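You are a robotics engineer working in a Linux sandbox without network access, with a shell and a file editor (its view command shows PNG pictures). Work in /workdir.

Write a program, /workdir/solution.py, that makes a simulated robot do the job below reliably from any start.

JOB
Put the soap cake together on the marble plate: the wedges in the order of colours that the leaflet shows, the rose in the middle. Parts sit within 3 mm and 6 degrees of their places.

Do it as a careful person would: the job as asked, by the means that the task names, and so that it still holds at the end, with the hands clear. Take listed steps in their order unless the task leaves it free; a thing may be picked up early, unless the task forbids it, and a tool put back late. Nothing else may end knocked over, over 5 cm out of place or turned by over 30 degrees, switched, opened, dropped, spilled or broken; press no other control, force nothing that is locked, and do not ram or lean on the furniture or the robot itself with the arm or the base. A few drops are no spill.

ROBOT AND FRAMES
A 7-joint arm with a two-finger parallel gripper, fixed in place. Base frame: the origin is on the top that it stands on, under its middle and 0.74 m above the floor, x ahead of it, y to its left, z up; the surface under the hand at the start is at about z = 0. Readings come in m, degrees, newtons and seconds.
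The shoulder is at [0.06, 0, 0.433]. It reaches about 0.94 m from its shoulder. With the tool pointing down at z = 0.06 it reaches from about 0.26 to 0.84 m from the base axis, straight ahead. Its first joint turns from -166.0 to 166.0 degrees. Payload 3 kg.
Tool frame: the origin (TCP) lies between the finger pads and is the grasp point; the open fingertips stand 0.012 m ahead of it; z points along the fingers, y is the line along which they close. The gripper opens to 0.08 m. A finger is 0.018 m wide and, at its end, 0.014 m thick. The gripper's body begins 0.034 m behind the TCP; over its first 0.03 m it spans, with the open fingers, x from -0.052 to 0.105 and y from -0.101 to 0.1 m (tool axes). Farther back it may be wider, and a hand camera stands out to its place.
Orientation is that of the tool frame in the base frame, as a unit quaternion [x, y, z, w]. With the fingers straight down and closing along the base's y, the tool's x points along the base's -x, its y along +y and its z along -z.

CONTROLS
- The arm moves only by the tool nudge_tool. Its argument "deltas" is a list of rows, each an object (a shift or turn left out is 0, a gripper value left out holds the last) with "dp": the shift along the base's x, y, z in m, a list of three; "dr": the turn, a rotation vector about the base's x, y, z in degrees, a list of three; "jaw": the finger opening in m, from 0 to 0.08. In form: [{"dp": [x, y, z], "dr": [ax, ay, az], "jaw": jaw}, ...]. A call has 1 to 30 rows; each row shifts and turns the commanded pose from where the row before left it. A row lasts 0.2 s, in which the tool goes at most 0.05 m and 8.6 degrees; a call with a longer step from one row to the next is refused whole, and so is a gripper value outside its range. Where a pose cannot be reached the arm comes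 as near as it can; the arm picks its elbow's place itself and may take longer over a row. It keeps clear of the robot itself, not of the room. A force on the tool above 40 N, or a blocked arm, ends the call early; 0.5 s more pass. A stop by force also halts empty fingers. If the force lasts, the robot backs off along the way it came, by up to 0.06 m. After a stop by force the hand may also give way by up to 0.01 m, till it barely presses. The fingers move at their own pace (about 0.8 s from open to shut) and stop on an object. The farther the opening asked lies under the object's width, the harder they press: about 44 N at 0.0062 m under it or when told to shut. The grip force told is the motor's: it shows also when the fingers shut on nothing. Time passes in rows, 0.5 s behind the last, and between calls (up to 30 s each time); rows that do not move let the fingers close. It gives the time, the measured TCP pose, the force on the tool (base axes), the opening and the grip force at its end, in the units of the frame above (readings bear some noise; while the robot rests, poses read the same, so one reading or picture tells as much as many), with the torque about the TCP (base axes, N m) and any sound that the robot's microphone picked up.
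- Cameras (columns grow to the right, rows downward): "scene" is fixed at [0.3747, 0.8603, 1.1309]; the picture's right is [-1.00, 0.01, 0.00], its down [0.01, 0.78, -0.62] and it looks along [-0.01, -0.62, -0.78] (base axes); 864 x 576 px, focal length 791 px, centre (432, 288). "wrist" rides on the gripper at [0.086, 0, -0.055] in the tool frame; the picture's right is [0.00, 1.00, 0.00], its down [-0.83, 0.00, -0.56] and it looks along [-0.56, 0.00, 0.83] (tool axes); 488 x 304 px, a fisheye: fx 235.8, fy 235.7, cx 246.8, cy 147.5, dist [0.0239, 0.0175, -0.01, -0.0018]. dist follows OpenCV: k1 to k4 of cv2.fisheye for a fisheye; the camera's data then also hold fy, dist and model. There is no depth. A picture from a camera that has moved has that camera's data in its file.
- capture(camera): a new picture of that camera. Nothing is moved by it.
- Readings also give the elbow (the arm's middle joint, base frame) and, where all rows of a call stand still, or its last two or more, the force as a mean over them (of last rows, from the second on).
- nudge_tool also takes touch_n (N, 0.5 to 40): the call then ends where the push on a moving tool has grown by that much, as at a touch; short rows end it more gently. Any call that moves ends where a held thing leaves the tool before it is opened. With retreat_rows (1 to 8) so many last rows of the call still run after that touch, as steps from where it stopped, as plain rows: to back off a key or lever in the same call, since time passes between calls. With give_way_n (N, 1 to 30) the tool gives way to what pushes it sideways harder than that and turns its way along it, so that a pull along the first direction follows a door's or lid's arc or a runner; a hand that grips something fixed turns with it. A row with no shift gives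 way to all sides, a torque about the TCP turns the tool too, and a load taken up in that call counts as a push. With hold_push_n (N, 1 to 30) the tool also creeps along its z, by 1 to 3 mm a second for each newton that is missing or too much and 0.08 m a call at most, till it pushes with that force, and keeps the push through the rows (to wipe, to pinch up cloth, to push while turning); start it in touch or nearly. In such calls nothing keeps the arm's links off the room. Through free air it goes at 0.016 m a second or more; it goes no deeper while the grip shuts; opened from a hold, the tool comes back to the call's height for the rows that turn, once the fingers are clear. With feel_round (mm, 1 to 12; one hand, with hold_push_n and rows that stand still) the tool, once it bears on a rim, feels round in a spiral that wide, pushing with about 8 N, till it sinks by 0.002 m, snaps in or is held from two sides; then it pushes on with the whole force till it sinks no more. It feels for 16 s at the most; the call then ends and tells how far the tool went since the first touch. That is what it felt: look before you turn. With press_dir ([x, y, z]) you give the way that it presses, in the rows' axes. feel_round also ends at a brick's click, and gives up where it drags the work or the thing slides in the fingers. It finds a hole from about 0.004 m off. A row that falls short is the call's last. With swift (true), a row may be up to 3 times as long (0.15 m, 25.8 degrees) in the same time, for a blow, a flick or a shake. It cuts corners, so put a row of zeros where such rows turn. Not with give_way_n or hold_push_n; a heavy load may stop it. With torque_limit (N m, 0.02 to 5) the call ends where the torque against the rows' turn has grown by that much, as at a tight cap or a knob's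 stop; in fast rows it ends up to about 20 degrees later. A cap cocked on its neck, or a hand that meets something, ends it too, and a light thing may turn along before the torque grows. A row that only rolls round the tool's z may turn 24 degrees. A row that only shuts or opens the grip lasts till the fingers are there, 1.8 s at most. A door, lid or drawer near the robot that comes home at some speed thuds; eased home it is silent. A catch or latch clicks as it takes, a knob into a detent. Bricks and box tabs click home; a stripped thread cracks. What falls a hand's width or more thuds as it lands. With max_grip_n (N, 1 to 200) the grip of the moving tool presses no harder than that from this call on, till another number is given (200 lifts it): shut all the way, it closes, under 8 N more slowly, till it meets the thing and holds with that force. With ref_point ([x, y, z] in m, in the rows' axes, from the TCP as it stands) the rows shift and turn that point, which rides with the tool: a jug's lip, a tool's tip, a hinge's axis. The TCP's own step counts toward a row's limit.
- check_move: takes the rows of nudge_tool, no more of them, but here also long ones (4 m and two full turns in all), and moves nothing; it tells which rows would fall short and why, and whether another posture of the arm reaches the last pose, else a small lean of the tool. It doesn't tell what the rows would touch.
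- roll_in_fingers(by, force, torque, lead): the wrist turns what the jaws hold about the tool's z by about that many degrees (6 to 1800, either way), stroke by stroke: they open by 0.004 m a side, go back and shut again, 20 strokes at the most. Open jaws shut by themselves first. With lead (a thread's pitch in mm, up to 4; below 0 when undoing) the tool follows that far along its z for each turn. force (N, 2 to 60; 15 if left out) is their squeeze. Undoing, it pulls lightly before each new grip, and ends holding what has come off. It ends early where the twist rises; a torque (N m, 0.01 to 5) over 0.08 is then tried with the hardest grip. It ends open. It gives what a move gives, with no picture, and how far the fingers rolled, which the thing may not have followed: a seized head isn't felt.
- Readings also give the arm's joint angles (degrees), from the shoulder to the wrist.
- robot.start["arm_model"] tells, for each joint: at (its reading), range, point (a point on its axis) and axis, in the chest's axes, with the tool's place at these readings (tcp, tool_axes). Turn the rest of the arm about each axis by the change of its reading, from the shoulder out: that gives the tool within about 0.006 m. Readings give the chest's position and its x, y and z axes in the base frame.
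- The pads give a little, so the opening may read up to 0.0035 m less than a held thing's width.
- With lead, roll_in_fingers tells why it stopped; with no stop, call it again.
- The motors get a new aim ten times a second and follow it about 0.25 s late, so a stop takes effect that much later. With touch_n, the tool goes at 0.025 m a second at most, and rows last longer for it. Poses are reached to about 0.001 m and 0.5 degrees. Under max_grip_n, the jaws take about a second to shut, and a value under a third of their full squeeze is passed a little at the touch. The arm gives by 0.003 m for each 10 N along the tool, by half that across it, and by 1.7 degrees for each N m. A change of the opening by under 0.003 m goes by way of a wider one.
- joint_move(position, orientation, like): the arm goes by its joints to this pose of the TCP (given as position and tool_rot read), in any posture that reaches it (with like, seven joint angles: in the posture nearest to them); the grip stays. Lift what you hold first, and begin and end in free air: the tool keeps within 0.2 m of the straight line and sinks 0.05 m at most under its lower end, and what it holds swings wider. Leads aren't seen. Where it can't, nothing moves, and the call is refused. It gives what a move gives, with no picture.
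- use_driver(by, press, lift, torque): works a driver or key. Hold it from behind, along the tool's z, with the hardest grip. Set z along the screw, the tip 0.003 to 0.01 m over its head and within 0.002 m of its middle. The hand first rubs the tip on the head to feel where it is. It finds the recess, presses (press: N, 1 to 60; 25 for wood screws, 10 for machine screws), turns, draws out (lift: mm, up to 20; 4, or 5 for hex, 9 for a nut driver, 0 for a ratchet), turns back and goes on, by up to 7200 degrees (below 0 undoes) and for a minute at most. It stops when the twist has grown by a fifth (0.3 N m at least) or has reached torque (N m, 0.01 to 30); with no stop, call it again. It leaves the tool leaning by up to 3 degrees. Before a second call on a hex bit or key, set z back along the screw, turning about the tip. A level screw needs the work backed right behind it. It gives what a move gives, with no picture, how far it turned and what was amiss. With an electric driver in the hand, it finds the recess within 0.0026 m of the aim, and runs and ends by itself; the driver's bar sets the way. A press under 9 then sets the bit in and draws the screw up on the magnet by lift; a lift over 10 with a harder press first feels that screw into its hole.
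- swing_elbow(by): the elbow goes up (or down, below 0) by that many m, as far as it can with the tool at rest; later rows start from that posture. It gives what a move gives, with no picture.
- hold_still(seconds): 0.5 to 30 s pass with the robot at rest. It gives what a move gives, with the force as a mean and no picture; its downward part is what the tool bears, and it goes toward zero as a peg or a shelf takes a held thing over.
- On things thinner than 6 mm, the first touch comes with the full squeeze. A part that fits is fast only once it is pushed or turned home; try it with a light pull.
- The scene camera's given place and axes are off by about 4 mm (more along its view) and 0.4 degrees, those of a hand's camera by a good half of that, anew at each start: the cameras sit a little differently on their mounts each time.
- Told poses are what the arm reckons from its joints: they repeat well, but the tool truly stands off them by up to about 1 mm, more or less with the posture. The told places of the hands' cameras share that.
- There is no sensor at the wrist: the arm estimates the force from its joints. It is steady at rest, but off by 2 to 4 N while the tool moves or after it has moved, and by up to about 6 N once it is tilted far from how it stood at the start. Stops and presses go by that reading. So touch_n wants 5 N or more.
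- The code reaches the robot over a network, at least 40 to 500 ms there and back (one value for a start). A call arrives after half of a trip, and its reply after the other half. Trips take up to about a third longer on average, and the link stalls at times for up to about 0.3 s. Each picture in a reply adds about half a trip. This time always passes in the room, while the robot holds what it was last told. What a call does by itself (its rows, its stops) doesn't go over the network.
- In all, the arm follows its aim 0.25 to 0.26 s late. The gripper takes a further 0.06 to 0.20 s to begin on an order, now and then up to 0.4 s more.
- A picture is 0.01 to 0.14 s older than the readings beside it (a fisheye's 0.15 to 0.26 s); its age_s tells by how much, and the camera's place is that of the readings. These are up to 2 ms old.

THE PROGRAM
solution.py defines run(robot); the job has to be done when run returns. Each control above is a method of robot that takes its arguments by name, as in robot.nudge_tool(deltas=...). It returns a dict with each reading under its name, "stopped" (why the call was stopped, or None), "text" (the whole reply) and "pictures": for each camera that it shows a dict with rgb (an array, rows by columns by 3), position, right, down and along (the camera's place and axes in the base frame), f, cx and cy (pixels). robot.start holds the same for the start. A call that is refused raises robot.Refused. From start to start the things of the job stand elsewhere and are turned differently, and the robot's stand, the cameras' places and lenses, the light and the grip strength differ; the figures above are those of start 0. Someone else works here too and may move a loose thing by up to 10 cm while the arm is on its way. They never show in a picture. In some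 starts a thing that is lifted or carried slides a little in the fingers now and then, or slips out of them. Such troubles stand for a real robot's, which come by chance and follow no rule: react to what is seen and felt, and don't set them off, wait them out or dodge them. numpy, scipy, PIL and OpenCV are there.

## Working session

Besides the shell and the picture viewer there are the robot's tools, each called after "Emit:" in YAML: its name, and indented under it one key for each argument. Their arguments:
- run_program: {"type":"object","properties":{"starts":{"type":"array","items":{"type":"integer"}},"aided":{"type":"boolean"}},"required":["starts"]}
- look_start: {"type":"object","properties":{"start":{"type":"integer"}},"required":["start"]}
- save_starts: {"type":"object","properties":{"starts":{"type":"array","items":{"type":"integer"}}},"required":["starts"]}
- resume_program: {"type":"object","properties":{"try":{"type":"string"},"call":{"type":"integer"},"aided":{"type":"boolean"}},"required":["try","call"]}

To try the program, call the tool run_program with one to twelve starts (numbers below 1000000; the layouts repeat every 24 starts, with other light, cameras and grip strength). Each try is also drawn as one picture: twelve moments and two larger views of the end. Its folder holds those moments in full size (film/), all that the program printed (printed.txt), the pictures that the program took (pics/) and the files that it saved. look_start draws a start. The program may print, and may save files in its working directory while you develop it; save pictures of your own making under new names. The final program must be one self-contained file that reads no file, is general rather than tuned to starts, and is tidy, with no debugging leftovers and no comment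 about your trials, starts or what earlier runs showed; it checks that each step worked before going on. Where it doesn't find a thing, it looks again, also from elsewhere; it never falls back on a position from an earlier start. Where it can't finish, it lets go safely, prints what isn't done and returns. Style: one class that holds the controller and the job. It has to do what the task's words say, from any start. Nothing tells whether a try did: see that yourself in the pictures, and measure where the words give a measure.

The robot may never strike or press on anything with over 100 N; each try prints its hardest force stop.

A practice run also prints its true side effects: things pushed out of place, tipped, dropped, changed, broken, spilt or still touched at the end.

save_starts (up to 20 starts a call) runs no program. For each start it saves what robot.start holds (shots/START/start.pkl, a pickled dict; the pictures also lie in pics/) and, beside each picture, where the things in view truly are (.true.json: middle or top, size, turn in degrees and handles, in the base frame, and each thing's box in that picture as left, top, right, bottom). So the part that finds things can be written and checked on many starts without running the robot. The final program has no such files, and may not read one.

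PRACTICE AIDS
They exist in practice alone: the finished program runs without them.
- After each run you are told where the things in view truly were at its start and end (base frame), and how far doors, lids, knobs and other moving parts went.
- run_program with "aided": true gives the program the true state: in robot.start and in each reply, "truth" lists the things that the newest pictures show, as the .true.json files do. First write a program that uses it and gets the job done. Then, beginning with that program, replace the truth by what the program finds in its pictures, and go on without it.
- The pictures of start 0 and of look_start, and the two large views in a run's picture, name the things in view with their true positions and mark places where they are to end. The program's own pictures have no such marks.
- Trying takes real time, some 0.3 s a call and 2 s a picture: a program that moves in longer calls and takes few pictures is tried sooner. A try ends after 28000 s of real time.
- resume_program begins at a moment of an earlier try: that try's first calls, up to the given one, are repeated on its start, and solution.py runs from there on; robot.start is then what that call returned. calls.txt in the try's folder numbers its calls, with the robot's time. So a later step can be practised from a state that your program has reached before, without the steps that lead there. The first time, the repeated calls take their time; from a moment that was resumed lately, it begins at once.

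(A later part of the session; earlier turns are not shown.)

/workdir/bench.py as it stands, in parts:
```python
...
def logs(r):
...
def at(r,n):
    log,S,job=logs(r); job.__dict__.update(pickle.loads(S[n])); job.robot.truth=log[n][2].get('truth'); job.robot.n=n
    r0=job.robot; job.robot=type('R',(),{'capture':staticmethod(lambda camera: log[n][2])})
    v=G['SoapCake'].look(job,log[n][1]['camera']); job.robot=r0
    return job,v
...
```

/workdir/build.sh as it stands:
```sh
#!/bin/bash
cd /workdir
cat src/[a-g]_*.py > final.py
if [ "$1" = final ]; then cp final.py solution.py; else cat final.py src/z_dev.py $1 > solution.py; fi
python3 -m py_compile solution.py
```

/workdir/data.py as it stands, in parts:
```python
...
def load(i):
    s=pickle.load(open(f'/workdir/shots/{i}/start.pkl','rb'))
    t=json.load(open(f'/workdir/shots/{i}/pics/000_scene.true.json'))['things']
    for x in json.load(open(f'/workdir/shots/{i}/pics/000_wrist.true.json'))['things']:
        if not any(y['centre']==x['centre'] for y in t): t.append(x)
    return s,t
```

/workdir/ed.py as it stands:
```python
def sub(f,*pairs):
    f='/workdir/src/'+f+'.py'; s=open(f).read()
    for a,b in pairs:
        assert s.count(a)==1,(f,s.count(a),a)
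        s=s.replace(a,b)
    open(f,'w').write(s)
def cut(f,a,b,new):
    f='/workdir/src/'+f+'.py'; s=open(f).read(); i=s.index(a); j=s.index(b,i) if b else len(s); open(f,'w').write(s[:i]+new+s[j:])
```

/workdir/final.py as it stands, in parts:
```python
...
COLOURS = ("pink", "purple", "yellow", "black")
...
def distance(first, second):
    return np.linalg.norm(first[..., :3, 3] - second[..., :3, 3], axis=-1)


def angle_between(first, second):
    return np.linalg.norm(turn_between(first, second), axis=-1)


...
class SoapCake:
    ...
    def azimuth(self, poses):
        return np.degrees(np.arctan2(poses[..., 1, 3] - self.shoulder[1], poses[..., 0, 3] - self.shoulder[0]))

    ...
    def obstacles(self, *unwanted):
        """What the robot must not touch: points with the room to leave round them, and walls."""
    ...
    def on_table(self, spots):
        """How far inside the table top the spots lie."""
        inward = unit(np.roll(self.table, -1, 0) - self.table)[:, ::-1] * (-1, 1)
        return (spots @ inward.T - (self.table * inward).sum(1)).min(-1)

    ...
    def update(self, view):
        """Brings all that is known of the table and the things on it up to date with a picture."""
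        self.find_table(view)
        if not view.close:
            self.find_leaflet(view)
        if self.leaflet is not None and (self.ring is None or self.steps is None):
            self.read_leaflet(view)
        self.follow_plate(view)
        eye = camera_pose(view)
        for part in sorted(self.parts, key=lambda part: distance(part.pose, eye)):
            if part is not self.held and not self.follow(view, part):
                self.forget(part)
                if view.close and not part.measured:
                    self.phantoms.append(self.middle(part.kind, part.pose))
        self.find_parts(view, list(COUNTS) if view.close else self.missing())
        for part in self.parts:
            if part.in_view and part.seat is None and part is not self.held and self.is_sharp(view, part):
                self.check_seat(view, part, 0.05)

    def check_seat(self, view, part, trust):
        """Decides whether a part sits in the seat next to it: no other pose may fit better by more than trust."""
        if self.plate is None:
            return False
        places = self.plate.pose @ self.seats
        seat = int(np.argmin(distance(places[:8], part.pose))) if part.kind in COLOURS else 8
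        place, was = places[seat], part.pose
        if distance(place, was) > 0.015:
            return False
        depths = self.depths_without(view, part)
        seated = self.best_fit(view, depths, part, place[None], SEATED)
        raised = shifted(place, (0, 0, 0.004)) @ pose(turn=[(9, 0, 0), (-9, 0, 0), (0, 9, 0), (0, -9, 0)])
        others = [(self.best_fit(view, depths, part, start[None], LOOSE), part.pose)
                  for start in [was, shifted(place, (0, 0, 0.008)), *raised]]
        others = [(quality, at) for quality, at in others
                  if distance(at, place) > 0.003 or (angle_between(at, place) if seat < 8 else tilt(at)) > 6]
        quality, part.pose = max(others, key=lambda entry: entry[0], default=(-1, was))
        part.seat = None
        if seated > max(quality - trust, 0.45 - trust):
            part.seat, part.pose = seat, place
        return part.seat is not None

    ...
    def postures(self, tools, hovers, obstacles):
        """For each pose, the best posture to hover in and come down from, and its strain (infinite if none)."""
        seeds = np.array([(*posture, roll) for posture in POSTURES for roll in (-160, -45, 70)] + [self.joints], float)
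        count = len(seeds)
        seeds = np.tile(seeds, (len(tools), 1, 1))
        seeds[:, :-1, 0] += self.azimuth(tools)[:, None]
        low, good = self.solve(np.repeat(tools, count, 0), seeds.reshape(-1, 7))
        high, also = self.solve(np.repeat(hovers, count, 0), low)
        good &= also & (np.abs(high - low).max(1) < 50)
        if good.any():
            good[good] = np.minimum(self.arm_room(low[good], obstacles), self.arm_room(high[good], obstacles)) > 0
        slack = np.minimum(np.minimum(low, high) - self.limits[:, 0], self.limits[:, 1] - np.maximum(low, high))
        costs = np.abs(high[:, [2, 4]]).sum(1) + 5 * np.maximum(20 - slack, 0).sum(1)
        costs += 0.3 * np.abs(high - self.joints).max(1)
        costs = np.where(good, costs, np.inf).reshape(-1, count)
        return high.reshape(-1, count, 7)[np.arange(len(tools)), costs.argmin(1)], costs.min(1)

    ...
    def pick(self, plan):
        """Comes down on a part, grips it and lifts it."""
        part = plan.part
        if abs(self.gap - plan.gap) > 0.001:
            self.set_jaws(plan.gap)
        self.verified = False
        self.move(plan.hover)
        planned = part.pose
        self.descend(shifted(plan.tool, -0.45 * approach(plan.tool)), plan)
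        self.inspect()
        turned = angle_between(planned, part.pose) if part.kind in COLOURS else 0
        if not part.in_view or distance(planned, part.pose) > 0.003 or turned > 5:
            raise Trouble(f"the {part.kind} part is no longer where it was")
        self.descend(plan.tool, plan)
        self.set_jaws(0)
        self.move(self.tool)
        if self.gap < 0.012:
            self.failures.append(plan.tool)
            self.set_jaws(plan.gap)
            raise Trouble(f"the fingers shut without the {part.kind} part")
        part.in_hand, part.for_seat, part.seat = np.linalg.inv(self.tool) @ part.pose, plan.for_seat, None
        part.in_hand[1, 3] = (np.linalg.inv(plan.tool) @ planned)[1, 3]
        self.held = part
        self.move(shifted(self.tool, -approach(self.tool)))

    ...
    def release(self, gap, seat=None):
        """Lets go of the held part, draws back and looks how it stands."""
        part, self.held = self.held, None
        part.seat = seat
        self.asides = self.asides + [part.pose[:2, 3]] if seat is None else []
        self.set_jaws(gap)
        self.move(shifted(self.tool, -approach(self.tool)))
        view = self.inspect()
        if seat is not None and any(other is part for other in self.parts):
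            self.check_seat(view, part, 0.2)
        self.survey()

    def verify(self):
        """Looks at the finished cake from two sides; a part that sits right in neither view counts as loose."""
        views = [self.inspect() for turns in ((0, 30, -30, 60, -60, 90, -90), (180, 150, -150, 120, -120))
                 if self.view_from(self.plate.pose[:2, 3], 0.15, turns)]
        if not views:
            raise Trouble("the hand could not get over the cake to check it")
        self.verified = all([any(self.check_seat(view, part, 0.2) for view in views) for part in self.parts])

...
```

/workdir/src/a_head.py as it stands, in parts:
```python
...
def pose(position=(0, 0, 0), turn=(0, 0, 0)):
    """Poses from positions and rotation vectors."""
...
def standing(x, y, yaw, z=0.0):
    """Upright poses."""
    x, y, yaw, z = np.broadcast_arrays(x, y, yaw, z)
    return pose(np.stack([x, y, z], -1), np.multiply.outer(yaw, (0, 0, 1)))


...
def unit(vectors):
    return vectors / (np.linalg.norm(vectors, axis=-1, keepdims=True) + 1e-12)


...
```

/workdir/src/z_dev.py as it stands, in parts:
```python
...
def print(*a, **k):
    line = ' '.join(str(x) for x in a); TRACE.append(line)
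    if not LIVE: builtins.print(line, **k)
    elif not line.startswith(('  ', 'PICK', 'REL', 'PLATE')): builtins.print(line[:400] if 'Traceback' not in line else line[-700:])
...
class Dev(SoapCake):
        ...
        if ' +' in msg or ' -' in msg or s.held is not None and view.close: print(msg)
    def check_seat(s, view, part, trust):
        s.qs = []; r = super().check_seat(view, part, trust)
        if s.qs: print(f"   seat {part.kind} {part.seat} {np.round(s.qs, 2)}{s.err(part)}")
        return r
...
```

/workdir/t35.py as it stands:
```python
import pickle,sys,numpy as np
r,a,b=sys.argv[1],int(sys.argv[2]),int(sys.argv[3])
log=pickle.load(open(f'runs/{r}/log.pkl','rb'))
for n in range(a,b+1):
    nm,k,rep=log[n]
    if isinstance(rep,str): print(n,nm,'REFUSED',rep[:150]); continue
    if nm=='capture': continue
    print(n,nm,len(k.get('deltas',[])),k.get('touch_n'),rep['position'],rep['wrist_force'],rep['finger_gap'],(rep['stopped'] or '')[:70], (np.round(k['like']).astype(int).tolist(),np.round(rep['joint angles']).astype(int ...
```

View /workdir/v/a.png

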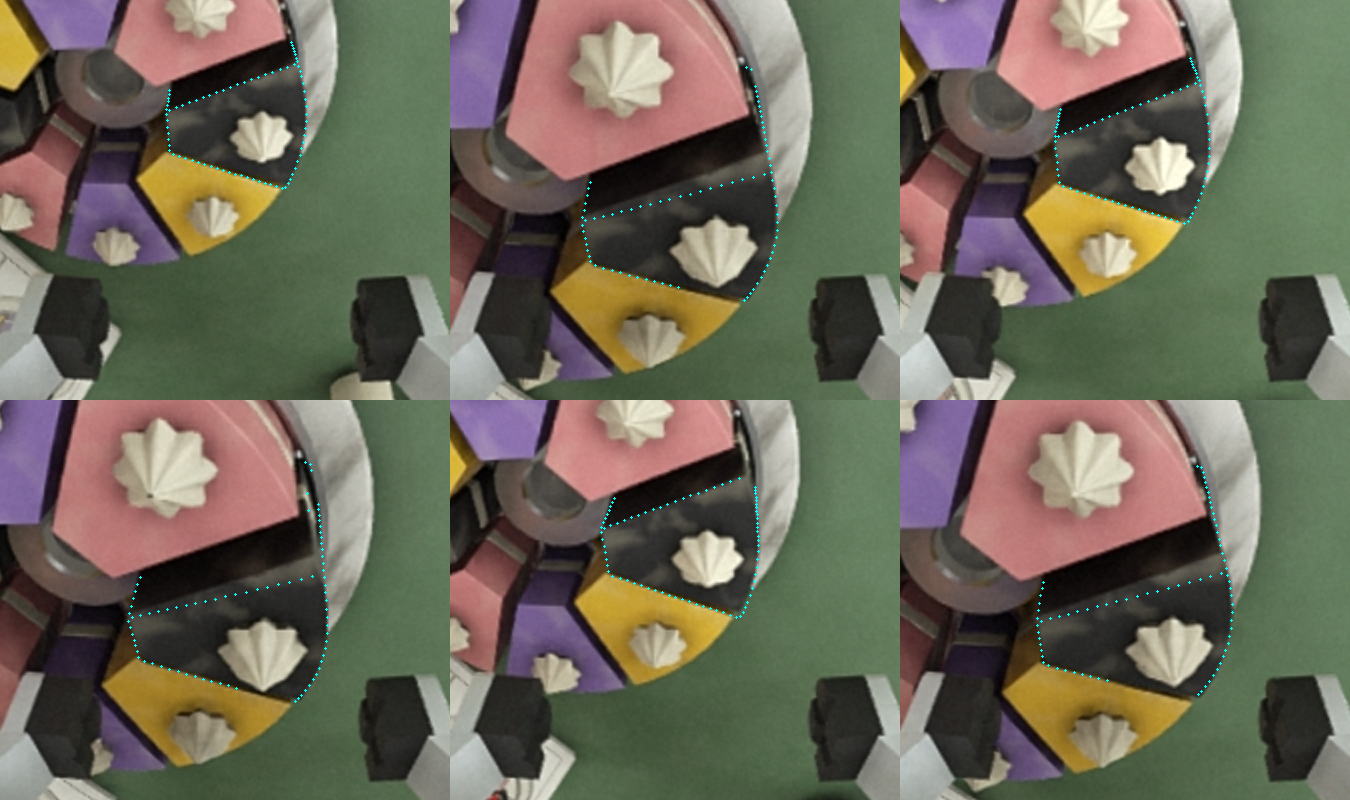

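```bash
cd /workdir && python3 - <<'E'
import glob,re,numpy as np
rows=[]
for f in sorted(glob.glob('runs/02[12457]*/trace.txt')):
    for l in open(f):
        m=re.match(r'\s+seat (\w+) (\w+) \[([^\]]*)\](.*)',l)
        if m:
            q=[float(x) for x in m[3].split()]
            if len(q)==2: rows.append((q[0],q[0]-q[1],m[1],m[2],f[5:16],m[4]))
print(len(rows))
for key in (0,1):
    for r in sorted(rows,key=lambda r:r[key])[:14]: print(round(r[0],2),round(r[1],2),*r[2:])
    print()
E
```

```text
363
0.63 0.09 black 1 021_start28  err[0.0, -1.0, -0.0] -0.6d T0
0.63 0.09 black 1 021_start6/  err[0.2, -0.9, -0.6] 0.2d T0
0.66 -0.05 black 5 021_start6/  err[0.4, 1.0, 0.2] 0.2d T0
0.7 -0.01 black 5 024_start31  err[1.0, -1.3, 0.0] -0.5d T0
0.7 0.18 black 1 025_start52  err[-0.4, -0.7, 0.0] -0.6d T0
0.71 -0.06 purple 7 021_start32  err[0.3, 0.7, 0.2] -0.1d T0
0.73 0.31 rose 8 021_start32  err[0.3, 0.6, 0.2] -46.1d T0
0.74 0.12 black 1 024_start30  err[-1.0, 1.1, 0.1] -0.2d T0
0.74 0.01 black 5 025_start52  err[0.4, -0.8, 0.3] 0.4d T0
0.75 0.0 black 5 021_start26  err[0.3, 0.5, 0.2] 0.0d T0
0.75 0.15 black 1 021_start32  err[0.2, 0.3, 0.5] -0.1d T0
0.75 0.12 black 1 021_start6/  err[0.0, -0.6, 0.2] 0.2d T0
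0.75 0.21 black 1 025_start48  err[1.3, 0.0, 0.5] -0.9d T0
0.76 0.12 black 5 021_start32  err[-0.6, -0.4, 0.2] -0.1d T0

0.82 -0.08 black 5 024_start35  err[0.1, -1.5, -0.0] 0.4d T0
0.86 -0.08 black 1 025_start50  err[0.0, -0.6, -0.1] 0.1d T0
0.85 -0.07 purple 3 025_start51  err[0.1, 1.0, 0.3] -0.0d T0
0.8 -0.07 black 5 021_start32  err[-0.7, -0.4, 0.4] -0.1d T0
0.91 -0.07 yellow 0 024_start33  err[-0.8, -0.7, -0.0] 0.5d T0
0.79 -0.07 purple 7 024_start35  err[-0.1, -0.0, -0.0] 0.4d T0
0.71 -0.06 purple 7 021_start32  err[0.3, 0.7, 0.2] -0.1d T0
0.84 -0.06 yellow 0 024_start31  err[0.3, 0.2, 0.0] -0.5d T0
0.83 -0.06 yellow 4 025_start53  err[1.7, 0.9, -0.1] 0.1d T0
0.86 -0.05 black 1 021_start26  err[-0.1, -0.3, 0.2] 0.0d T0
0.88 -0.05 black 1 022_start25  err[-0.8, -0.5, -0.0] -0.5d T0
0.84 -0.05 yellow 0 024_start30  err[0.0, 0.2, 0.1] 0.8d T0
0.84 -0.05 yellow 4 024_start33  err[0.3, -0.4, 0.0] -0.5d T0
0.66 -0.05 black 5 021_start6/  err[0.4, 1.0, 0.2] 0.2d T0
```

```bash
cd /workdir && PYTHONPATH=/workdir python3 - <<'E'
from ed import *
sub('d_see',
("if seated > max(quality - trust, 0.45 - trust):","if seated > max(quality, 0.6) - trust:"),
("    def check_seat(self, view, part, trust):","    def check_seat(self, view, part, trust=0.14):"),
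("self.check_seat(view, part, 0.05)","self.check_seat(view, part, trust=0.05)"))
sub('g_job',
("self.check_seat(view, part, 0.2)\n","self.check_seat(view, part)\n"),
("self.check_seat(view, part, 0.2) for","self.check_seat(view, part) for"),
("""        turned = angle_between(planned, part.pose) if part.kind in COLOURS else 0
        if not part.in_view or distance(planned, part.pose) > 0.003 or turned > 5:
""","""        grip = part.pose @ np.linalg.inv(planned) @ plan.tool
        if not part.in_view or distance(grip, plan.tool) > 0.004 or angle_between(grip, plan.tool) > 10:
"""))
sub('z_dev',("def check_seat(s, view, part, trust):","def check_seat(s, view, part, trust=0.14):"))
E
./build.sh; python3 lint.py; grep -n "def pick" -A32 final.py
```

```text
unused def __init__
1683 lines
1531:    def pick(self, plan):
1532-        """Comes down on a part, grips it and lifts it."""
1533-        part = plan.part
1534-        if abs(self.gap - plan.gap) > 0.001:
1535-            self.set_jaws(plan.gap)
1536-        self.verified = False
1537-        self.move(plan.hover)
1538-        planned = part.pose
1539-        self.descend(shifted(plan.tool, -0.45 * approach(plan.tool)), plan)
1540-        self.inspect()
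1541-        grip = part.pose @ np.linalg.inv(planned) @ plan.tool
1542-        if not part.in_view or distance(grip, plan.tool) > 0.004 or angle_between(grip, plan.tool) > 10:
1543-            raise Trouble(f"the {part.kind} part is no longer where it was")
1544-        self.descend(plan.tool, plan)
1545-        self.set_jaws(0)
1546-        self.move(self.tool)
1547-        if self.gap < 0.012:
1548-            self.failures.append(plan.tool)
1549-            self.set_jaws(plan.gap)
1550-            raise Trouble(f"the fingers shut without the {part.kind} part")
1551-        part.in_hand, part.for_seat, part.seat = np.linalg.inv(self.tool) @ part.pose, plan.for_seat, None
1552-        part.in_hand[1, 3] = (np.linalg.inv(plan.tool) @ planned)[1, 3]
1553-        self.held = part
1554-        self.move(shifted(self.tool, -approach(self.tool)))
1555-
1556-    def deliver(self, kind, seats):
1557-        """Takes the held part to its seat, or sets it aside to be taken in a better way."""
1558-        part = self.held
1559-        gap = self.gap + 2 * FINGER_ROOM
1560-        strays = [other for other in self.loose_parts() if other is not part and self.over_plate(other.pose[:3, 3])]
1561-        plan = None
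1562-        if part.kind == kind and part.for_seat and not strays:
1563-            plan = self.routed(self.seat_plans(part, part.in_hand, gap - 0.004, seats))
```

Emit:
run_program:
  starts: [76,77,78,81,72,74]
  aided: true

```text
start 76: the program ran to its end; ended at 580 s after 295 calls; force stops 0; side effects: none; picture: runs/031_start76/film.png
truly, at the start (base frame, m): marble plate middle [0.247, 0.45, 0.012], turned -88.0 degrees; pink soap wedge middle [0.255, 0.064, 0.029], turned -85.0 degrees; purple soap wedge middle [0.094, 0.707, 0.029], turned 162.0 degrees; yellow soap wedge middle [0.254, 0.156, 0.029], turned -137.0 degrees; black soap wedge middle [0.196, 0.605, 0.029], turned 71.0 degrees; pink soap wedge middle [0.2, 0.759, 0.029], turned -135.0 degrees; purple soap wedge middle [0.287, 0.249, 0.029], turned 26.0 degrees; yellow soap wedge middle [0.092, 0.578, 0.029], turned -161.0 degrees; black soap wedge middle [0.179, 0.284, 0.029], turned -53.0 degrees; soap rose middle [0.365, 0.72, 0.036], turned -111.0 degrees
truly, at the end (base frame, m): marble plate middle [0.247, 0.45, 0.012], turned -88.0 degrees; pink soap wedge middle [0.195, 0.449, 0.045], turned -178.0 degrees; purple soap wedge middle [0.21, 0.412, 0.045], turned -134.0 degrees; yellow soap wedge middle [0.248, 0.399, 0.045], turned -88.0 degrees; black soap wedge middle [0.209, 0.486, 0.045], turned 137.0 degrees; pink soap wedge middle [0.299, 0.452, 0.045], turned 1.0 degrees; purple soap wedge middle [0.282, 0.488, 0.045], turned 47.0 degrees; yellow soap wedge middle [0.246, 0.502, 0.045], turned 91.0 degrees; black soap wedge middle [0.285, 0.415, 0.045], turned -44.0 degrees; soap rose middle [0.247, 0.45, 0.052], turned -119.0 degrees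; soap cake leaflet middle [0.527, 0.45, 0.133], turned -90.0 degrees
Looking again: the part slipped out of the fingers.
Looking again: the pink part is no longer where it was.
The cake is put together.
END [] cpu 77 mount [ 83.8  -0.4 -56.7]

start 77: the program ran to its end; ended at 638 s after 336 calls; force stops 0; side effects: none; picture: runs/031_start77/film.png
truly, at the start (base frame, m): marble plate middle [0.459, 0.396, 0.012], turned 43.0 degrees; pink soap wedge middle [0.613, 0.656, 0.029], turned -89.0 degrees; purple soap wedge middle [0.369, 0.149, 0.029], turned -120.0 degrees; yellow soap wedge middle [0.632, 0.505, 0.029], turned -116.0 degrees; black soap wedge middle [0.271, 0.039, 0.029], turned -91.0 degrees; pink soap wedge middle [0.263, 0.352, 0.029], turned -126.0 degrees; purple soap wedge middle [0.609, 0.239, 0.029], turned 162.0 degrees; yellow soap wedge middle [0.339, 0.259, 0.029], turned -176.0 degrees; black soap wedge middle [0.727, 0.488, 0.029], turned -48.0 degrees; soap rose middle [0.565, 0.103, 0.036], turned 131.0 degrees
truly, at the end (base frame, m): marble plate middle [0.459, 0.396, 0.012], turned 43.0 degrees; pink soap wedge middle [0.424, 0.435, 0.045], turned 133.0 degrees; purple soap wedge middle [0.512, 0.395, 0.045], turned -2.0 degrees; yellow soap wedge middle [0.42, 0.362, 0.045], turned -137.0 degrees; black soap wedge middle [0.458, 0.344, 0.045], turned -93.0 degrees; pink soap wedge middle [0.496, 0.358, 0.045], turned -47.0 degrees; purple soap wedge middle [0.407, 0.399, 0.045], turned 178.0 degrees; yellow soap wedge middle [0.499, 0.432, 0.045], turned 42.0 degrees; black soap wedge middle [0.461, 0.449, 0.045], turned 88.0 degrees; soap rose middle [0.46, 0.396, 0.052], turned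 134.0 degrees; soap cake leaflet middle [0.264, 0.585, 0.133], turned 45.0 degrees
Looking again: the part slipped out of the fingers.
Looking again: the part slipped out of the fingers.
The cake is put together.
END [] cpu 92 mount [ 86.3   0.4 -55.9]

start 78: the program ran to its end; ended at 584 s after 293 calls; force stops 0; side effects: none; picture: runs/031_start78/film.png
truly, at the start (base frame, m): marble plate middle [0.166, 0.321, 0.012], turned 129.0 degrees; pink soap wedge middle [0.411, 0.428, 0.029], turned -121.0 degrees; purple soap wedge middle [0.175, 0.644, 0.029], turned 168.0 degrees; yellow soap wedge middle [0.403, 0.22, 0.029], turned -79.0 degrees; black soap wedge middle [0.234, 0.569, 0.029], turned -96.0 degrees; pink soap wedge middle [0.363, 0.606, 0.029], turned 13.0 degrees; purple soap wedge middle [0.101, 0.523, 0.029], turned -161.0 degrees; yellow soap wedge middle [0.311, 0.691, 0.029], turned -98.0 degrees; black soap wedge middle [0.373, 0.068, 0.029], turned 1.0 degrees; soap rose middle [0.16, 0.749, 0.036], turned -81.0 degrees
truly, at the end (base frame, m): marble plate middle [0.166, 0.321, 0.012], turned 129.0 degrees; pink soap wedge middle [0.218, 0.315, 0.045], turned -6.0 degrees; purple soap wedge middle [0.127, 0.288, 0.045], turned -141.0 degrees; yellow soap wedge middle [0.171, 0.374, 0.045], turned 85.0 degrees; black soap wedge middle [0.2, 0.28, 0.045], turned -51.0 degrees; pink soap wedge middle [0.115, 0.326, 0.045], turned 174.0 degrees; purple soap wedge middle [0.206, 0.353, 0.045], turned 39.0 degrees; yellow soap wedge middle [0.16, 0.269, 0.045], turned -96.0 degrees; black soap wedge middle [0.132, 0.361, 0.045], turned 129.0 degrees; soap rose middle [0.166, 0.321, 0.052], turned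 -77.0 degrees; soap cake leaflet middle [0.568, 0.396, 0.133], turned -90.0 degrees
The cake is put together.
END [] cpu 83 mount [ 86.5   0.1 -57.9]

start 81: the program ran to its end; ended at 612 s after 324 calls; force stops 0; side effects: none; picture: runs/031_start81/film.png
truly, at the start (base frame, m): marble plate middle [0.351, 0.529, 0.012], turned 55.0 degrees; pink soap wedge middle [0.504, 0.643, 0.029], turned 155.0 degrees; purple soap wedge middle [0.423, 0.232, 0.029], turned 97.0 degrees; yellow soap wedge middle [0.624, 0.649, 0.029], turned -62.0 degrees; black soap wedge middle [0.276, 0.28, 0.029], turned 129.0 degrees; pink soap wedge middle [0.051, 0.511, 0.029], turned 6.0 degrees; purple soap wedge middle [0.496, 0.421, 0.029], turned 113.0 degrees; yellow soap wedge middle [0.153, 0.442, 0.029], turned 151.0 degrees; black soap wedge middle [0.62, 0.424, 0.029], turned 15.0 degrees; soap rose middle [0.083, 0.319, 0.036], turned -177.0 degrees
truly, at the end (base frame, m): marble plate middle [0.351, 0.529, 0.012], turned 55.0 degrees; pink soap wedge middle [0.308, 0.559, 0.045], turned 145.0 degrees; purple soap wedge middle [0.403, 0.538, 0.045], turned 10.0 degrees; yellow soap wedge middle [0.381, 0.573, 0.045], turned 55.0 degrees; black soap wedge middle [0.361, 0.478, 0.045], turned -80.0 degrees; pink soap wedge middle [0.394, 0.5, 0.045], turned -35.0 degrees; purple soap wedge middle [0.299, 0.52, 0.045], turned -169.0 degrees; yellow soap wedge middle [0.322, 0.486, 0.045], turned -125.0 degrees; black soap wedge middle [0.342, 0.581, 0.045], turned 101.0 degrees; soap rose middle [0.35, 0.53, 0.052], turned -162.0 degrees; soap cake leaflet middle [0.214, 0.74, 0.133], turned 43.0 degrees
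Looking again: the arm did not go the planned way.
The cake is put together.
END [] cpu 93 mount [ 85.   -0.3 -54.1]

start 72: the program ran to its end; ended at 685 s after 374 calls; force stops 0; side effects: none; picture: runs/031_start72/film.png
truly, at the start (base frame, m): marble plate middle [0.397, 0.016, 0.012], turned -135.0 degrees; pink soap wedge middle [0.181, 0.058, 0.029], turned 64.0 degrees; purple soap wedge middle [0.57, 0.097, 0.029], turned -139.0 degrees; yellow soap wedge middle [0.292, 0.192, 0.029], turned 123.0 degrees; black soap wedge middle [0.676, 0.276, 0.029], turned -78.0 degrees; pink soap wedge middle [0.478, 0.152, 0.029], turned 134.0 degrees; purple soap wedge middle [0.168, -0.177, 0.029], turned 58.0 degrees; yellow soap wedge middle [0.768, 0.063, 0.029], turned -96.0 degrees; black soap wedge middle [0.271, -0.226, 0.029], turned 153.0 degrees; soap rose middle [0.43, 0.297, 0.036], turned 18.0 degrees; soap cake leaflet middle [0.555, -0.138, 0.133], turned -133.0 degrees
truly, at the end (base frame, m): marble plate middle [0.397, 0.016, 0.012], turned -135.0 degrees; pink soap wedge middle [0.434, -0.02, 0.045], turned -45.0 degrees; purple soap wedge middle [0.449, 0.016, 0.045], turned 0.0 degrees; yellow soap wedge middle [0.433, 0.053, 0.045], turned 46.0 degrees; black soap wedge middle [0.397, -0.036, 0.045], turned -89.0 degrees; pink soap wedge middle [0.36, 0.053, 0.045], turned 136.0 degrees; purple soap wedge middle [0.344, 0.016, 0.045], turned -180.0 degrees; yellow soap wedge middle [0.36, -0.02, 0.045], turned -135.0 degrees; black soap wedge middle [0.397, 0.069, 0.045], turned 91.0 degrees; soap rose middle [0.396, 0.016, 0.052], turned 20.0 degrees; soap cake leaflet middle [0.555, -0.138, 0.133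], turned -133.0 degrees
Looking again: the part slipped out of the fingers.
Looking again: the purple part is no longer where it was.
Looking again: the part slipped out of the fingers.
Looking again: the part slipped out of the fingers.
Looking again: the part slipped out of the fingers.
The cake is put together.
END [] cpu 120 mount [ 84.9  -0.8 -51.9]

start 74: the program ran to its end; ended at 620 s after 302 calls; force stops 0; side effects: none; picture: runs/031_start74/film.png
truly, at the start (base frame, m): marble plate middle [0.547, 0.239, 0.012], turned 14.0 degrees; pink soap wedge middle [0.795, 0.205, 0.029], turned 174.0 degrees; purple soap wedge middle [0.246, 0.399, 0.029], turned -32.0 degrees; yellow soap wedge middle [0.718, 0.159, 0.029], turned 71.0 degrees; black soap wedge middle [0.363, 0.31, 0.029], turned 12.0 degrees; pink soap wedge middle [0.24, 0.125, 0.029], turned 65.0 degrees; purple soap wedge middle [0.657, 0.055, 0.029], turned -118.0 degrees; yellow soap wedge middle [0.444, 0.066, 0.029], turned -45.0 degrees; black soap wedge middle [0.905, 0.155, 0.029], turned 3.0 degrees; soap rose middle [0.292, -0.042, 0.036], turned -120.0 degrees; soap cake leaflet middle [0.533, 0.484, 0.133], turned 0.0 degrees
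truly, at the end (base frame, m): marble plate middle [0.547, 0.239, 0.012], turned 14.0 degrees; pink soap wedge middle [0.535, 0.29, 0.045], turned 104.0 degrees; purple soap wedge middle [0.592, 0.212, 0.045], turned -31.0 degrees; yellow soap wedge middle [0.598, 0.251, 0.045], turned 15.0 degrees; black soap wedge middle [0.573, 0.284, 0.045], turned 59.0 degrees; pink soap wedge middle [0.56, 0.188, 0.045], turned -76.0 degrees; purple soap wedge middle [0.502, 0.265, 0.045], turned 149.0 degrees; yellow soap wedge middle [0.497, 0.226, 0.045], turned -166.0 degrees; black soap wedge middle [0.521, 0.193, 0.045], turned -121.0 degrees; soap rose middle [0.547, 0.238, 0.052], turned -126.0 degrees; soap cake leaflet middle [0.533, 0.484, 0.133], turned 0.0 degrees
Looking again: the pink part is no longer where it was.
The cake is put together.
END [] cpu 88 mount [ 85.3   0.8 -56.1]
```

```bash
cd /workdir; grep -A2 -E "sank|felt|gave|drag" runs/031*/trace.txt | cut -c6-200 | grep -v REL | head -50; python3 slides.py 031 2>&1 | grep slide
```

```text
031_start72/trace.txt:   [209] stopped: stopped in row 3: it sank and bears again, or is held from two sides; the commanded pose is now the measured o F=[-2.1, 1.1, 0.0]
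031_start72/trace.txt-   in 4 off [-0.6 -0.2 -0.2]

031_start78/trace.txt:   [59] stopped: stopped in row 3: it sank and bears again, or is held from two sides; the commanded pose is now the measured o F=[-2.9, 2.0, 0.1]
031_start78/trace.txt-   in 6 off [ 1.7 -0.4  0.1]
runs/031_start77 293 joint_move slide black soap wedge [ 1.5 -1.2 11.8] -> [-4.  -0.6 14.6] tilt 0 -> 6 tool 0 z 0.1526 [1.2, -1.9, -2.1]
```

```bash
cd /workdir; grep -n -B3 -A3 "planned way" runs/031_start81/trace.txt | cut -c1-200; python3 - <<'E'
import pickle,numpy as np,glob
for d in sorted(glob.glob('/workdir/runs/031*')+glob.glob('/workdir/runs/025*')):
    log=pickle.load(open(d+'/log.pkl','rb'))
    for n,(nm,k,rep) in enumerate(log):
        if nm=='joint_move':
            if isinstance(rep,str): print(d[-11:],n,'REFUSED',rep[:100]); continue
            e=np.abs(np.array(k['like'])-rep['joint angles']).max()
            if e>12: print(d[-11:],n,np.round(k['like']).astype(int),np.round(rep['joint angles']).astype(int),rep['stopped'])
E
```

```text
1-   [2] scene 2.6s +yellow +yellow +rose +purple +pink +pink +purple +black +black
2:Looking again: the arm did not go the planned way.
3-PLATE [34] (0.3512,0.5294,0.0000 h55.2 t0.0) err[0.2, 0.4, 0.0] 0.2d T0 leaflet True None
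4-   [47] wrist 3.4s -pink(0.0490,0.5114,-0.0000 h5.7 t0.0) +pink(0.0059,0.5445,-0.0000 h12.3 t0.1)
5-PICK [50] pink (0.0061,0.5442,0.0000 h12.6 t0.0) err[0.1, 0.2, 0.0] -0.4d T0 tilt 0 seat=False open 0.062 q=[93, 32, 2, 127, -2, 22, 62]
025_start48 144 REFUSED it found no way there; nothing moved
025_start49 276 REFUSED it found no way there; nothing moved
025_start51 75 [-136   -1   50  170   52   26 -169] [-111   -1   25  170   50   26 -168] None
025_start54 121 REFUSED it found no way there; nothing moved
025_start54 194 REFUSED it found no way there; nothing moved
031_start78 122 REFUSED it found no way there; nothing moved
031_start78 196 REFUSED it found no way there; nothing moved
031_start81 15 [ -46   95  160  151  -21  123 -132] [  66  -80   -2  154   -2  109 -192] None
```

```bash
cd /workdir && python3 t35.py 031_start81 0 36 | cut -c1-200
```

```text
0 start 0 None [0.369, 0.277, 0.2576] [0.0, 0.0, 0.0] 0.0801  
1 nudge_tool 8 None [0.369, 0.2764, 0.4199] [-0.6, -1.3, 0.2] 0.0801  
3 joint_move 0 None [0.3366, 0.2484, 0.4386] [0.4, 0.6, 0.5] 0.0801  ([40, -32, 2, 148, 1, 63, -70], [40, -32, 2, 149, 1, 63, -70])
4 joint_move 0 None [0.306, 0.2201, 0.4501] [0.9, -2.1, 0.0] 0.0801  ([42, -41, 0, 153, 0, 68, -180], [44, -41, -2, 153, -1, 68, -179])
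5 nudge_tool 4 None [0.306, 0.2201, 0.45] [0.6, -2.1, 0.1] 0.0801  
7 joint_move 0 None [0.0778, 0.329, 0.4501] [0.6, -0.8, 0.6] 0.0801  ([87, -41, 0, 153, 0, 68, -180], [87, -41, 0, 153, 0, 68, -180])
8 nudge_tool 4 None [0.0781, 0.3291, 0.4501] [0.9, -1.0, 0.4] 0.0801  
10 joint_move 0 None [0.0779, 0.3289, 0.4898] [0.8, -0.1, 0.3] 0.0801  ([87, -42, 0, 148, 0, 74, -180], [87, -42, 0, 148, 0, 74, -180])
11 joint_move 0 None [0.0835, 0.439, 0.55] [0.5, 0.3, 0.1] 0.0801  ([87, -22, 0, 124, 0, 78, -180], [87, -22, 0, 124, 0, 78, -180])
12 joint_move 0 None [0.046, 0.3518, 0.31] [0.2, -0.8, -0.8] 0.0801  ([54, 7, 40, 131, -5, 89, -168], [54, 7, 39, 131, -5, 89, -168])
13 joint_move 0 None [-0.0203, 0.2547, 0.3065] [-0.3, -0.5, -1.6] 0.0801  ([21, 37, 80, 137, -10, 101, -156], [20, 39, 80, 137, -12, 101, -154])
14 joint_move 0 None [0.0162, 0.2194, 0.4459] [-1.3, -1.1, -0.7] 0.0801  ([-12, 66, 120, 144, -15, 112, -144], [-11, 68, 119, 144, -16, 113, -142])
15 joint_move 0 None [0.1227, 0.1102, 0.5442] [1.1, -0.4, -0.6] 0.0801  ([-46, 95, 160, 151, -21, 123, -132], [66, -80, -2, 154, -2, 109, -192])
18 joint_move 0 None [0.1957, 0.2385, 0.5477] [1.2, -0.8, 0.7] 0.0801  ([63, -51, 0, 144, -3, 89, -165], [64, -51, -1, 144, -4, 89, -165])
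19 joint_move 0 None [0.2733, 0.3697, 0.4782] [0.9, -0.5, -0.1] 0.0801  ([60, -22, 2, 134, -4, 69, -139], [59, -22, 3, 134, -4, 69, -139])
20 joint_move 0 None [0.3353, 0.4723, 0.3355] [0.4, -0.9, 0.0] 0.0801  ([57, 7, 4, 125, -5, 49, -112], [56, 7, 5, 124, -6, 50, -112])
21 joint_move 0 None [0.359, 0.5179, 0.1392] [-0.2, -1.2, 0.3] 0.0801  ([54, 36, 6, 115, -7, 29, -85], [52, 36, 7, 115, -9, 29, -84])
22 nudge_tool 4 None [0.359, 0.5183, 0.1397] [0.1, -1.2, 0.1] 0.0801  
24 joint_move 0 None [0.3527, 0.5304, 0.14] [-0.3, -1.2, 0.6] 0.0801  ([58, 37, 3, 113, -3, 30, -178], [55, 37, 6, 114, -7, 30, -175])
25 nudge_tool 4 None [0.3527, 0.5304, 0.1401] [0.0, -1.1, 0.5] 0.0801  
27 joint_move 0 None [0.3516, 0.5302, 0.14] [0.6, -0.6, 0.9] 0.0801  ([57, 37, 4, 114, -4, 30, -91], [56, 36, 5, 114, -6, 30, -89])
28 joint_move 0 None [0.3505, 0.5307, 0.1393] [0.7, -1.4, -0.3] 0.0801  ([60, 36, 1, 114, -1, 30, -6], [59, 36, 2, 114, -2, 30, -5])
29 joint_move 0 None [0.3501, 0.5312, 0.1396] [1.1, 0.1, -1.2] 0.0801  ([63, 36, -1, 114, 2, 30, 79], [63, 36, -2, 114, 2, 30, 79])
30 nudge_tool 4 None [0.3502, 0.5312, 0.1396] [0.7, 0.3, -1.1] 0.0801  
32 joint_move 0 None [0.3499, 0.5278, 0.1399] [0.8, -1.2, -0.4] 0.0801  ([51, 37, 9, 114, -11, 30, 18], [51, 37, 10, 114, -12, 30, 18])
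33 nudge_tool 4 None [0.3501, 0.528, 0.1401] [0.5, -1.3, -0.4] 0.0801  
35 joint_move 0 None [0.3599, 0.6383, 0.2461] [1.5, -0.9, 0.5] 0.0801  ([60, 40, 6, 89, -7, 52, -22], [59, 40, 8, 88, -8, 53, -22])
36 joint_move 0 None [0.3105, 0.7117, 0.3797] [1.0, -0.8, 0.2] 0.0801  ([69, 43, 3, 63, -2, 75, -62], [68, 43, 5, 63, -4, 75, -61])
```

```bash
cd /workdir && python3 - <<'E'
import pickle,numpy as np,glob
for d in sorted(glob.glob('/workdir/runs/031*')+glob.glob('/workdir/runs/02[1-57]*')):
    log=pickle.load(open(d+'/log.pkl','rb'))
    q=np.array([rep['joint angles'] for nm,k,rep in log if not isinstance(rep,str)])
    if np.abs(q[:,2]).max()>60 or q[:,1].min()<-45: print(d[-11:],q.min(0).round().astype(int),q.max(0).round().astype(int))
print(log[0][2]['arm_model']['range'])
E
```

```text
Traceback (most recent call last):
  File "<stdin>", line 4, in <module>
KeyError: 'joint angles'
```

```bash
cd /workdir && python3 - <<'E'
import pickle,numpy as np,glob
for d in sorted(glob.glob('/workdir/runs/031*')+glob.glob('/workdir/runs/02[1-57]*')):
    log=pickle.load(open(d+'/log.pkl','rb'))
    q=np.array([rep['joint angles'] for nm,k,rep in log if not isinstance(rep,str) and 'joint angles' in rep])
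    if np.abs(q[:,2]).max()>60 or q[:,1].min()<-45: print(d[-11:],q.min(0).round().astype(int),q.max(0).round().astype(int))
print(log[0][2]['arm_model']['range'])
E
```

```text
021_start25 [ -16   -6   -6   51 -141    0 -209] [ 97  78  69 165  10  59  77]
021_start26 [ -73   -7  -17   35 -133  -23 -184] [ 69  93  70 168 156  59  78]
022_start24 [-153   -8  -54   72 -117  -31 -184] [ 59  82 138 170 157  65 109]
022_start25 [ -82   -6  -63   38 -122  -29 -185] [ 69  91  65 170 159  66 103]
023_start28 [ -24  -52  -38   44 -164  -33 -196] [156  82  45 170 146  76 106]
024_start29 [ -36  -16  -20   42  -59  -24 -203] [ 60  96  62 164 144  58  90]
025_start48 [ -90  -15  -99   73 -156  -30 -175] [ 59  82 101 170 113  64 105]
025_start49 [-102  -21  -63   37 -145  -12 -185] [ 69  92  71 166 148  58 102]
025_start50 [ -65   -6   -8   33 -147  -22 -183] [ 69  93  62 168 155  59  78]
031_start72 [ -97  -43  -40   64 -116  -27 -187] [ 41  82  93 170 154  79 112]
031_start74 [ -91  -24  -59   34 -157  -21 -187] [ 79  93 108 168 133  59  98]
031_start77 [ -30  -46  -28   33 -138  -30 -197] [ 83  94  50 167 126  72 100]
031_start81 [ -11  -80  -30   36 -158  -12 -192] [ 99  96 119 169  16 113 104]
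[[-164.0, 164.0], [-99.0, 99.0], [-164.0, 164.0], [6.0, 174.0], [-164.0, 164.0], [-33.0, 179.0], [-209.0, 119.0]]
```

```bash
cd /workdir && PYTHONPATH=/workdir python3 - <<'E'
from ed import *
sub('e_plan',
("""        good &= also & (np.abs(high - low).max(1) < 50)
""","""        elbow_up = np.abs(high[:, 1:3]).sum(1) < 175
        good &= also & elbow_up & (np.abs(high - low).max(1) < 50)
"""))
E
./build.sh; python3 lint.py; cat > t38.py <<'E'
from bench import *
r='031_start81'; log,S,job=logs(r); job.__dict__.update(pickle.loads(S[9]))
out=np.array([.369,.277])-job.shoulder[:2]
for turn in (0,45,-45,80,-80):
    spot=job.shoulder[:2]+0.33*standing(0,0,turn)[:2,:2]@unit(out); at=pose((*spot,.45)); turns=np.array((0,45,-45,90,-90,135,-135,180.))
    h=at@standing(0,0,job.azimuth(at)+turns)@pose(turn=(180,0,0)); q,s=job.postures(h,h,job.obstacles()); i=np.argmax(np.isfinite(s)); print(turn,job.on_table(spot).round(2),s.round(),q[i].round())
E
python3 t38.py
```

```text
unused def __init__
1684 lines
0 0.24 [ 14. 136.  14.  81.  27.  68.  40.  54.] [  42.  -41.   -0.  153.   -0.   68. -180.]
45 0.27 [  0. 138.  14.  81.  27.  68.  40.  54.] [  87.  -41.   -0.  153.   -0.   68. -180.]
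-45 0.01 [ 27. 131.  27.  81.  27.  68.  40.  54.] [  -3.  -41.   -0.  153.   -0.   68. -180.]
80 0.17 [inf inf inf inf inf inf inf inf] [ 122.  -41.   -0.  153.   -0.   68. -180.]
-80 -0.07 [ 95. 155.  82. 144.  70. 116.  inf  88.] [  10.  -54.  -40.  151.  -32.   78. -150.]
```

```bash
cd /workdir && ./build.sh final && cmp final.py solution.py && echo same
```

```text
same
```

Emit:
run_program:
  starts: [12,13,14,15]

```text
start 12: the program ran to its end; ended at 650 s after 324 calls; force stops 0; side effects: none; picture: runs/032_start12/film.png
truly, at the start (base frame, m): marble plate middle [0.504, -0.137, 0.012], turned -137.0 degrees; pink soap wedge middle [0.535, -0.365, 0.029], turned -124.0 degrees; purple soap wedge middle [0.433, 0.219, 0.029], turned -82.0 degrees; yellow soap wedge middle [0.651, -0.337, 0.029], turned 99.0 degrees; black soap wedge middle [0.317, -0.091, 0.029], turned -133.0 degrees; pink soap wedge middle [0.352, 0.064, 0.029], turned -36.0 degrees; purple soap wedge middle [0.781, -0.35, 0.029], turned 60.0 degrees; yellow soap wedge middle [0.244, -0.153, 0.029], turned 0.0 degrees; black soap wedge middle [0.72, -0.523, 0.029], turned -113.0 degrees; soap rose middle [0.253, 0.099, 0.036], turned 153.0 degrees; soap cake leaflet middle [0.699, 0.028, 0.133], turned -44.0 degrees
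truly, at the end (base frame, m): marble plate middle [0.504, -0.137, 0.012], turned -137.0 degrees; pink soap wedge middle [0.465, -0.173, 0.045], turned -137.0 degrees; purple soap wedge middle [0.502, -0.19, 0.045], turned -92.0 degrees; yellow soap wedge middle [0.539, -0.175, 0.045], turned -47.0 degrees; black soap wedge middle [0.451, -0.135, 0.045], turned 178.0 degrees; pink soap wedge middle [0.542, -0.101, 0.045], turned 43.0 degrees; purple soap wedge middle [0.506, -0.085, 0.045], turned 88.0 degrees; yellow soap wedge middle [0.468, -0.098, 0.045], turned 133.0 degrees; black soap wedge middle [0.555, -0.138, 0.045], turned -2.0 degrees; soap rose middle [0.503, -0.136, 0.052], turned 163.0 degrees; soap cake leaflet middle [0.699, 0.028, 0.133], turned -44.0 degrees
The cake is put together.

start 13: the program ran to its end; ended at 532 s after 254 calls; force stops 0; side effects: none; picture: runs/032_start13/film.png
truly, at the start (base frame, m): marble plate middle [0.467, 0.304, 0.012], turned 88.0 degrees; pink soap wedge middle [0.639, 0.331, 0.029], turned -56.0 degrees; purple soap wedge middle [0.322, 0.249, 0.029], turned 82.0 degrees; yellow soap wedge middle [0.719, 0.182, 0.029], turned 147.0 degrees; black soap wedge middle [0.61, 0.206, 0.029], turned -96.0 degrees; pink soap wedge middle [0.187, 0.374, 0.029], turned -69.0 degrees; purple soap wedge middle [0.771, 0.293, 0.029], turned -124.0 degrees; yellow soap wedge middle [0.219, 0.241, 0.029], turned 95.0 degrees; black soap wedge middle [0.773, 0.384, 0.029], turned 92.0 degrees; soap rose middle [0.063, 0.353, 0.036], turned -67.0 degrees; soap cake leaflet middle [0.415, 0.566, 0.133], turned 2.0 degrees
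truly, at the end (base frame, m): marble plate middle [0.467, 0.304, 0.012], turned 88.0 degrees; pink soap wedge middle [0.464, 0.252, 0.045], turned -92.0 degrees; purple soap wedge middle [0.431, 0.343, 0.045], turned 133.0 degrees; yellow soap wedge middle [0.415, 0.306, 0.045], turned 178.0 degrees; black soap wedge middle [0.429, 0.268, 0.045], turned -137.0 degrees; pink soap wedge middle [0.469, 0.357, 0.045], turned 88.0 degrees; purple soap wedge middle [0.503, 0.266, 0.045], turned -47.0 degrees; yellow soap wedge middle [0.518, 0.302, 0.045], turned -2.0 degrees; black soap wedge middle [0.506, 0.34, 0.045], turned 43.0 degrees; soap rose middle [0.466, 0.305, 0.052], turned -69.0 degrees; soap cake leaflet middle [0.415, 0.566, 0.133], turned 2.0 degrees
The cake is put together.

start 14: the program ran to its end; ended at 162 s after 110 calls; force stops 0; side effects: none; picture: runs/032_start14/film.png
truly, at the start (base frame, m): marble plate middle [0.569, 0.167, 0.012], turned -138.0 degrees; pink soap wedge middle [0.421, -0.04, 0.029], turned -158.0 degrees; purple soap wedge middle [0.735, 0.495, 0.029], turned -113.0 degrees; yellow soap wedge middle [0.352, 0.046, 0.029], turned -41.0 degrees; black soap wedge middle [0.72, 0.263, 0.029], turned -18.0 degrees; pink soap wedge middle [0.885, 0.251, 0.029], turned -162.0 degrees; purple soap wedge middle [0.335, 0.184, 0.029], turned 136.0 degrees; yellow soap wedge middle [0.408, 0.223, 0.029], turned 118.0 degrees; black soap wedge middle [0.267, -0.09, 0.029], turned 70.0 degrees; soap rose middle [0.612, 0.344, 0.036], turned -167.0 degrees
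truly, at the end (base frame, m): marble plate middle [0.569, 0.167, 0.012], turned -138.0 degrees; pink soap wedge middle [0.603, 0.128, 0.045], turned -48.0 degrees; purple soap wedge middle [0.735, 0.495, 0.029], turned -113.0 degrees; yellow soap wedge middle [0.352, 0.046, 0.029], turned -41.0 degrees; black soap wedge middle [0.72, 0.263, 0.029], turned -18.0 degrees; pink soap wedge middle [0.885, 0.251, 0.029], turned -162.0 degrees; purple soap wedge middle [0.335, 0.184, 0.029], turned 136.0 degrees; yellow soap wedge middle [0.408, 0.223, 0.029], turned 118.0 degrees; black soap wedge middle [0.267, -0.09, 0.029], turned 70.0 degrees; soap rose middle [0.612, 0.344, 0.036], turned -167.0 degrees; soap cake leaflet middle [0.725, -0.006, 0.133], turned -135.0 degrees
Looking again: the pink part cannot be reached.
Looking again: the pink part cannot be reached.
Looking again: the pink part cannot be reached.
Looking again: the pink part cannot be reached.
Looking again: the pink part cannot be reached.
Looking again: the pink part cannot be reached.
Looking again: the pink part cannot be reached.
Looking again: the pink part cannot be reached.
Looking again: the pink part cannot be reached.
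Looking again: the pink part cannot be reached.
Looking again: the pink part cannot be reached.
Looking again: the pink part cannot be reached.
Looking again: the pink part cannot be reached.
Looking again: the pink part cannot be reached.
Not done: these parts are not in their places: pink, purple, purple, yellow, yellow, black, black, rose.

start 15: the program ran to its end; ended at 560 s after 301 calls; force stops 0; side effects: none; picture: runs/032_start15/film.png
truly, at the start (base frame, m): marble plate middle [0.342, -0.153, 0.012], turned -83.0 degrees; pink soap wedge middle [0.101, -0.355, 0.029], turned 165.0 degrees; purple soap wedge middle [0.753, -0.259, 0.029], turned 141.0 degrees; yellow soap wedge middle [0.413, -0.34, 0.029], turned -82.0 degrees; black soap wedge middle [0.511, -0.346, 0.029], turned -129.0 degrees; pink soap wedge middle [0.643, -0.238, 0.029], turned -83.0 degrees; purple soap wedge middle [0.153, -0.199, 0.029], turned -91.0 degrees; yellow soap wedge middle [0.35, -0.408, 0.029], turned -87.0 degrees; black soap wedge middle [0.006, -0.325, 0.029], turned 5.0 degrees; soap rose middle [0.526, -0.239, 0.036], turned 138.0 degrees
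truly, at the end (base frame, m): marble plate middle [0.342, -0.153, 0.012], turned -83.0 degrees; pink soap wedge middle [0.347, -0.205, 0.045], turned -83.0 degrees; purple soap wedge middle [0.302, -0.121, 0.045], turned 142.0 degrees; yellow soap wedge middle [0.393, -0.147, 0.045], turned 7.0 degrees; black soap wedge middle [0.309, -0.194, 0.045], turned -128.0 degrees; pink soap wedge middle [0.336, -0.102, 0.045], turned 97.0 degrees; purple soap wedge middle [0.383, -0.185, 0.045], turned -38.0 degrees; yellow soap wedge middle [0.29, -0.16, 0.045], turned -173.0 degrees; black soap wedge middle [0.374, -0.112, 0.045], turned 52.0 degrees; soap rose middle [0.342, -0.153, 0.052], turned 145.0 degrees; soap cake leaflet middle [0.376, -0.566, 0.133], turned 179.0 degrees
The cake is put together.
```

```bash
cd /workdir && echo "MOST_TROUBLES=2" > quick.py && ./build.sh quick.py
```

```text
(no output)
```

Emit:
run_program:
  starts: [14]
  aided: true

```text
start 14: the program ran to its end; ended at 90 s after 48 calls; force stops 0; side effects: none; picture: runs/033_start14/film.png
truly, at the start (base frame, m): marble plate middle [0.569, 0.167, 0.012], turned -138.0 degrees; pink soap wedge middle [0.421, -0.04, 0.029], turned -158.0 degrees; purple soap wedge middle [0.735, 0.495, 0.029], turned -113.0 degrees; yellow soap wedge middle [0.352, 0.046, 0.029], turned -41.0 degrees; black soap wedge middle [0.72, 0.263, 0.029], turned -18.0 degrees; pink soap wedge middle [0.885, 0.251, 0.029], turned -162.0 degrees; purple soap wedge middle [0.335, 0.184, 0.029], turned 136.0 degrees; yellow soap wedge middle [0.408, 0.223, 0.029], turned 118.0 degrees; black soap wedge middle [0.267, -0.09, 0.029], turned 70.0 degrees; soap rose middle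 [0.612, 0.344, 0.036], turned -167.0 degrees
truly, at the end (base frame, m): marble plate middle [0.569, 0.167, 0.012], turned -138.0 degrees; pink soap wedge middle [0.603, 0.129, 0.045], turned -48.0 degrees; purple soap wedge middle [0.735, 0.495, 0.029], turned -113.0 degrees; yellow soap wedge middle [0.352, 0.046, 0.029], turned -41.0 degrees; black soap wedge middle [0.72, 0.263, 0.029], turned -18.0 degrees; pink soap wedge middle [0.885, 0.251, 0.029], turned -162.0 degrees; purple soap wedge middle [0.335, 0.184, 0.029], turned 136.0 degrees; yellow soap wedge middle [0.408, 0.223, 0.029], turned 118.0 degrees; black soap wedge middle [0.267, -0.09, 0.029], turned 70.0 degrees; soap rose middle [0.612, 0.344, 0.036], turned -167.0 degrees; soap cake leaflet middle [0.725, -0.006, 0.133], turned -135.0 degrees
Looking again: the pink part cannot be reached.
Looking again: the pink part cannot be reached.
Not done: these parts are not in their places: pink, purple, purple, yellow, yellow, black, black, rose.
END [('pink', [6]), ('purple', [3, 7]), ('yellow', [0, 4]), ('black', [1, 5]), ('rose', [8])] cpu 17 mount [ 86.8  -0.1 -55.4]
```

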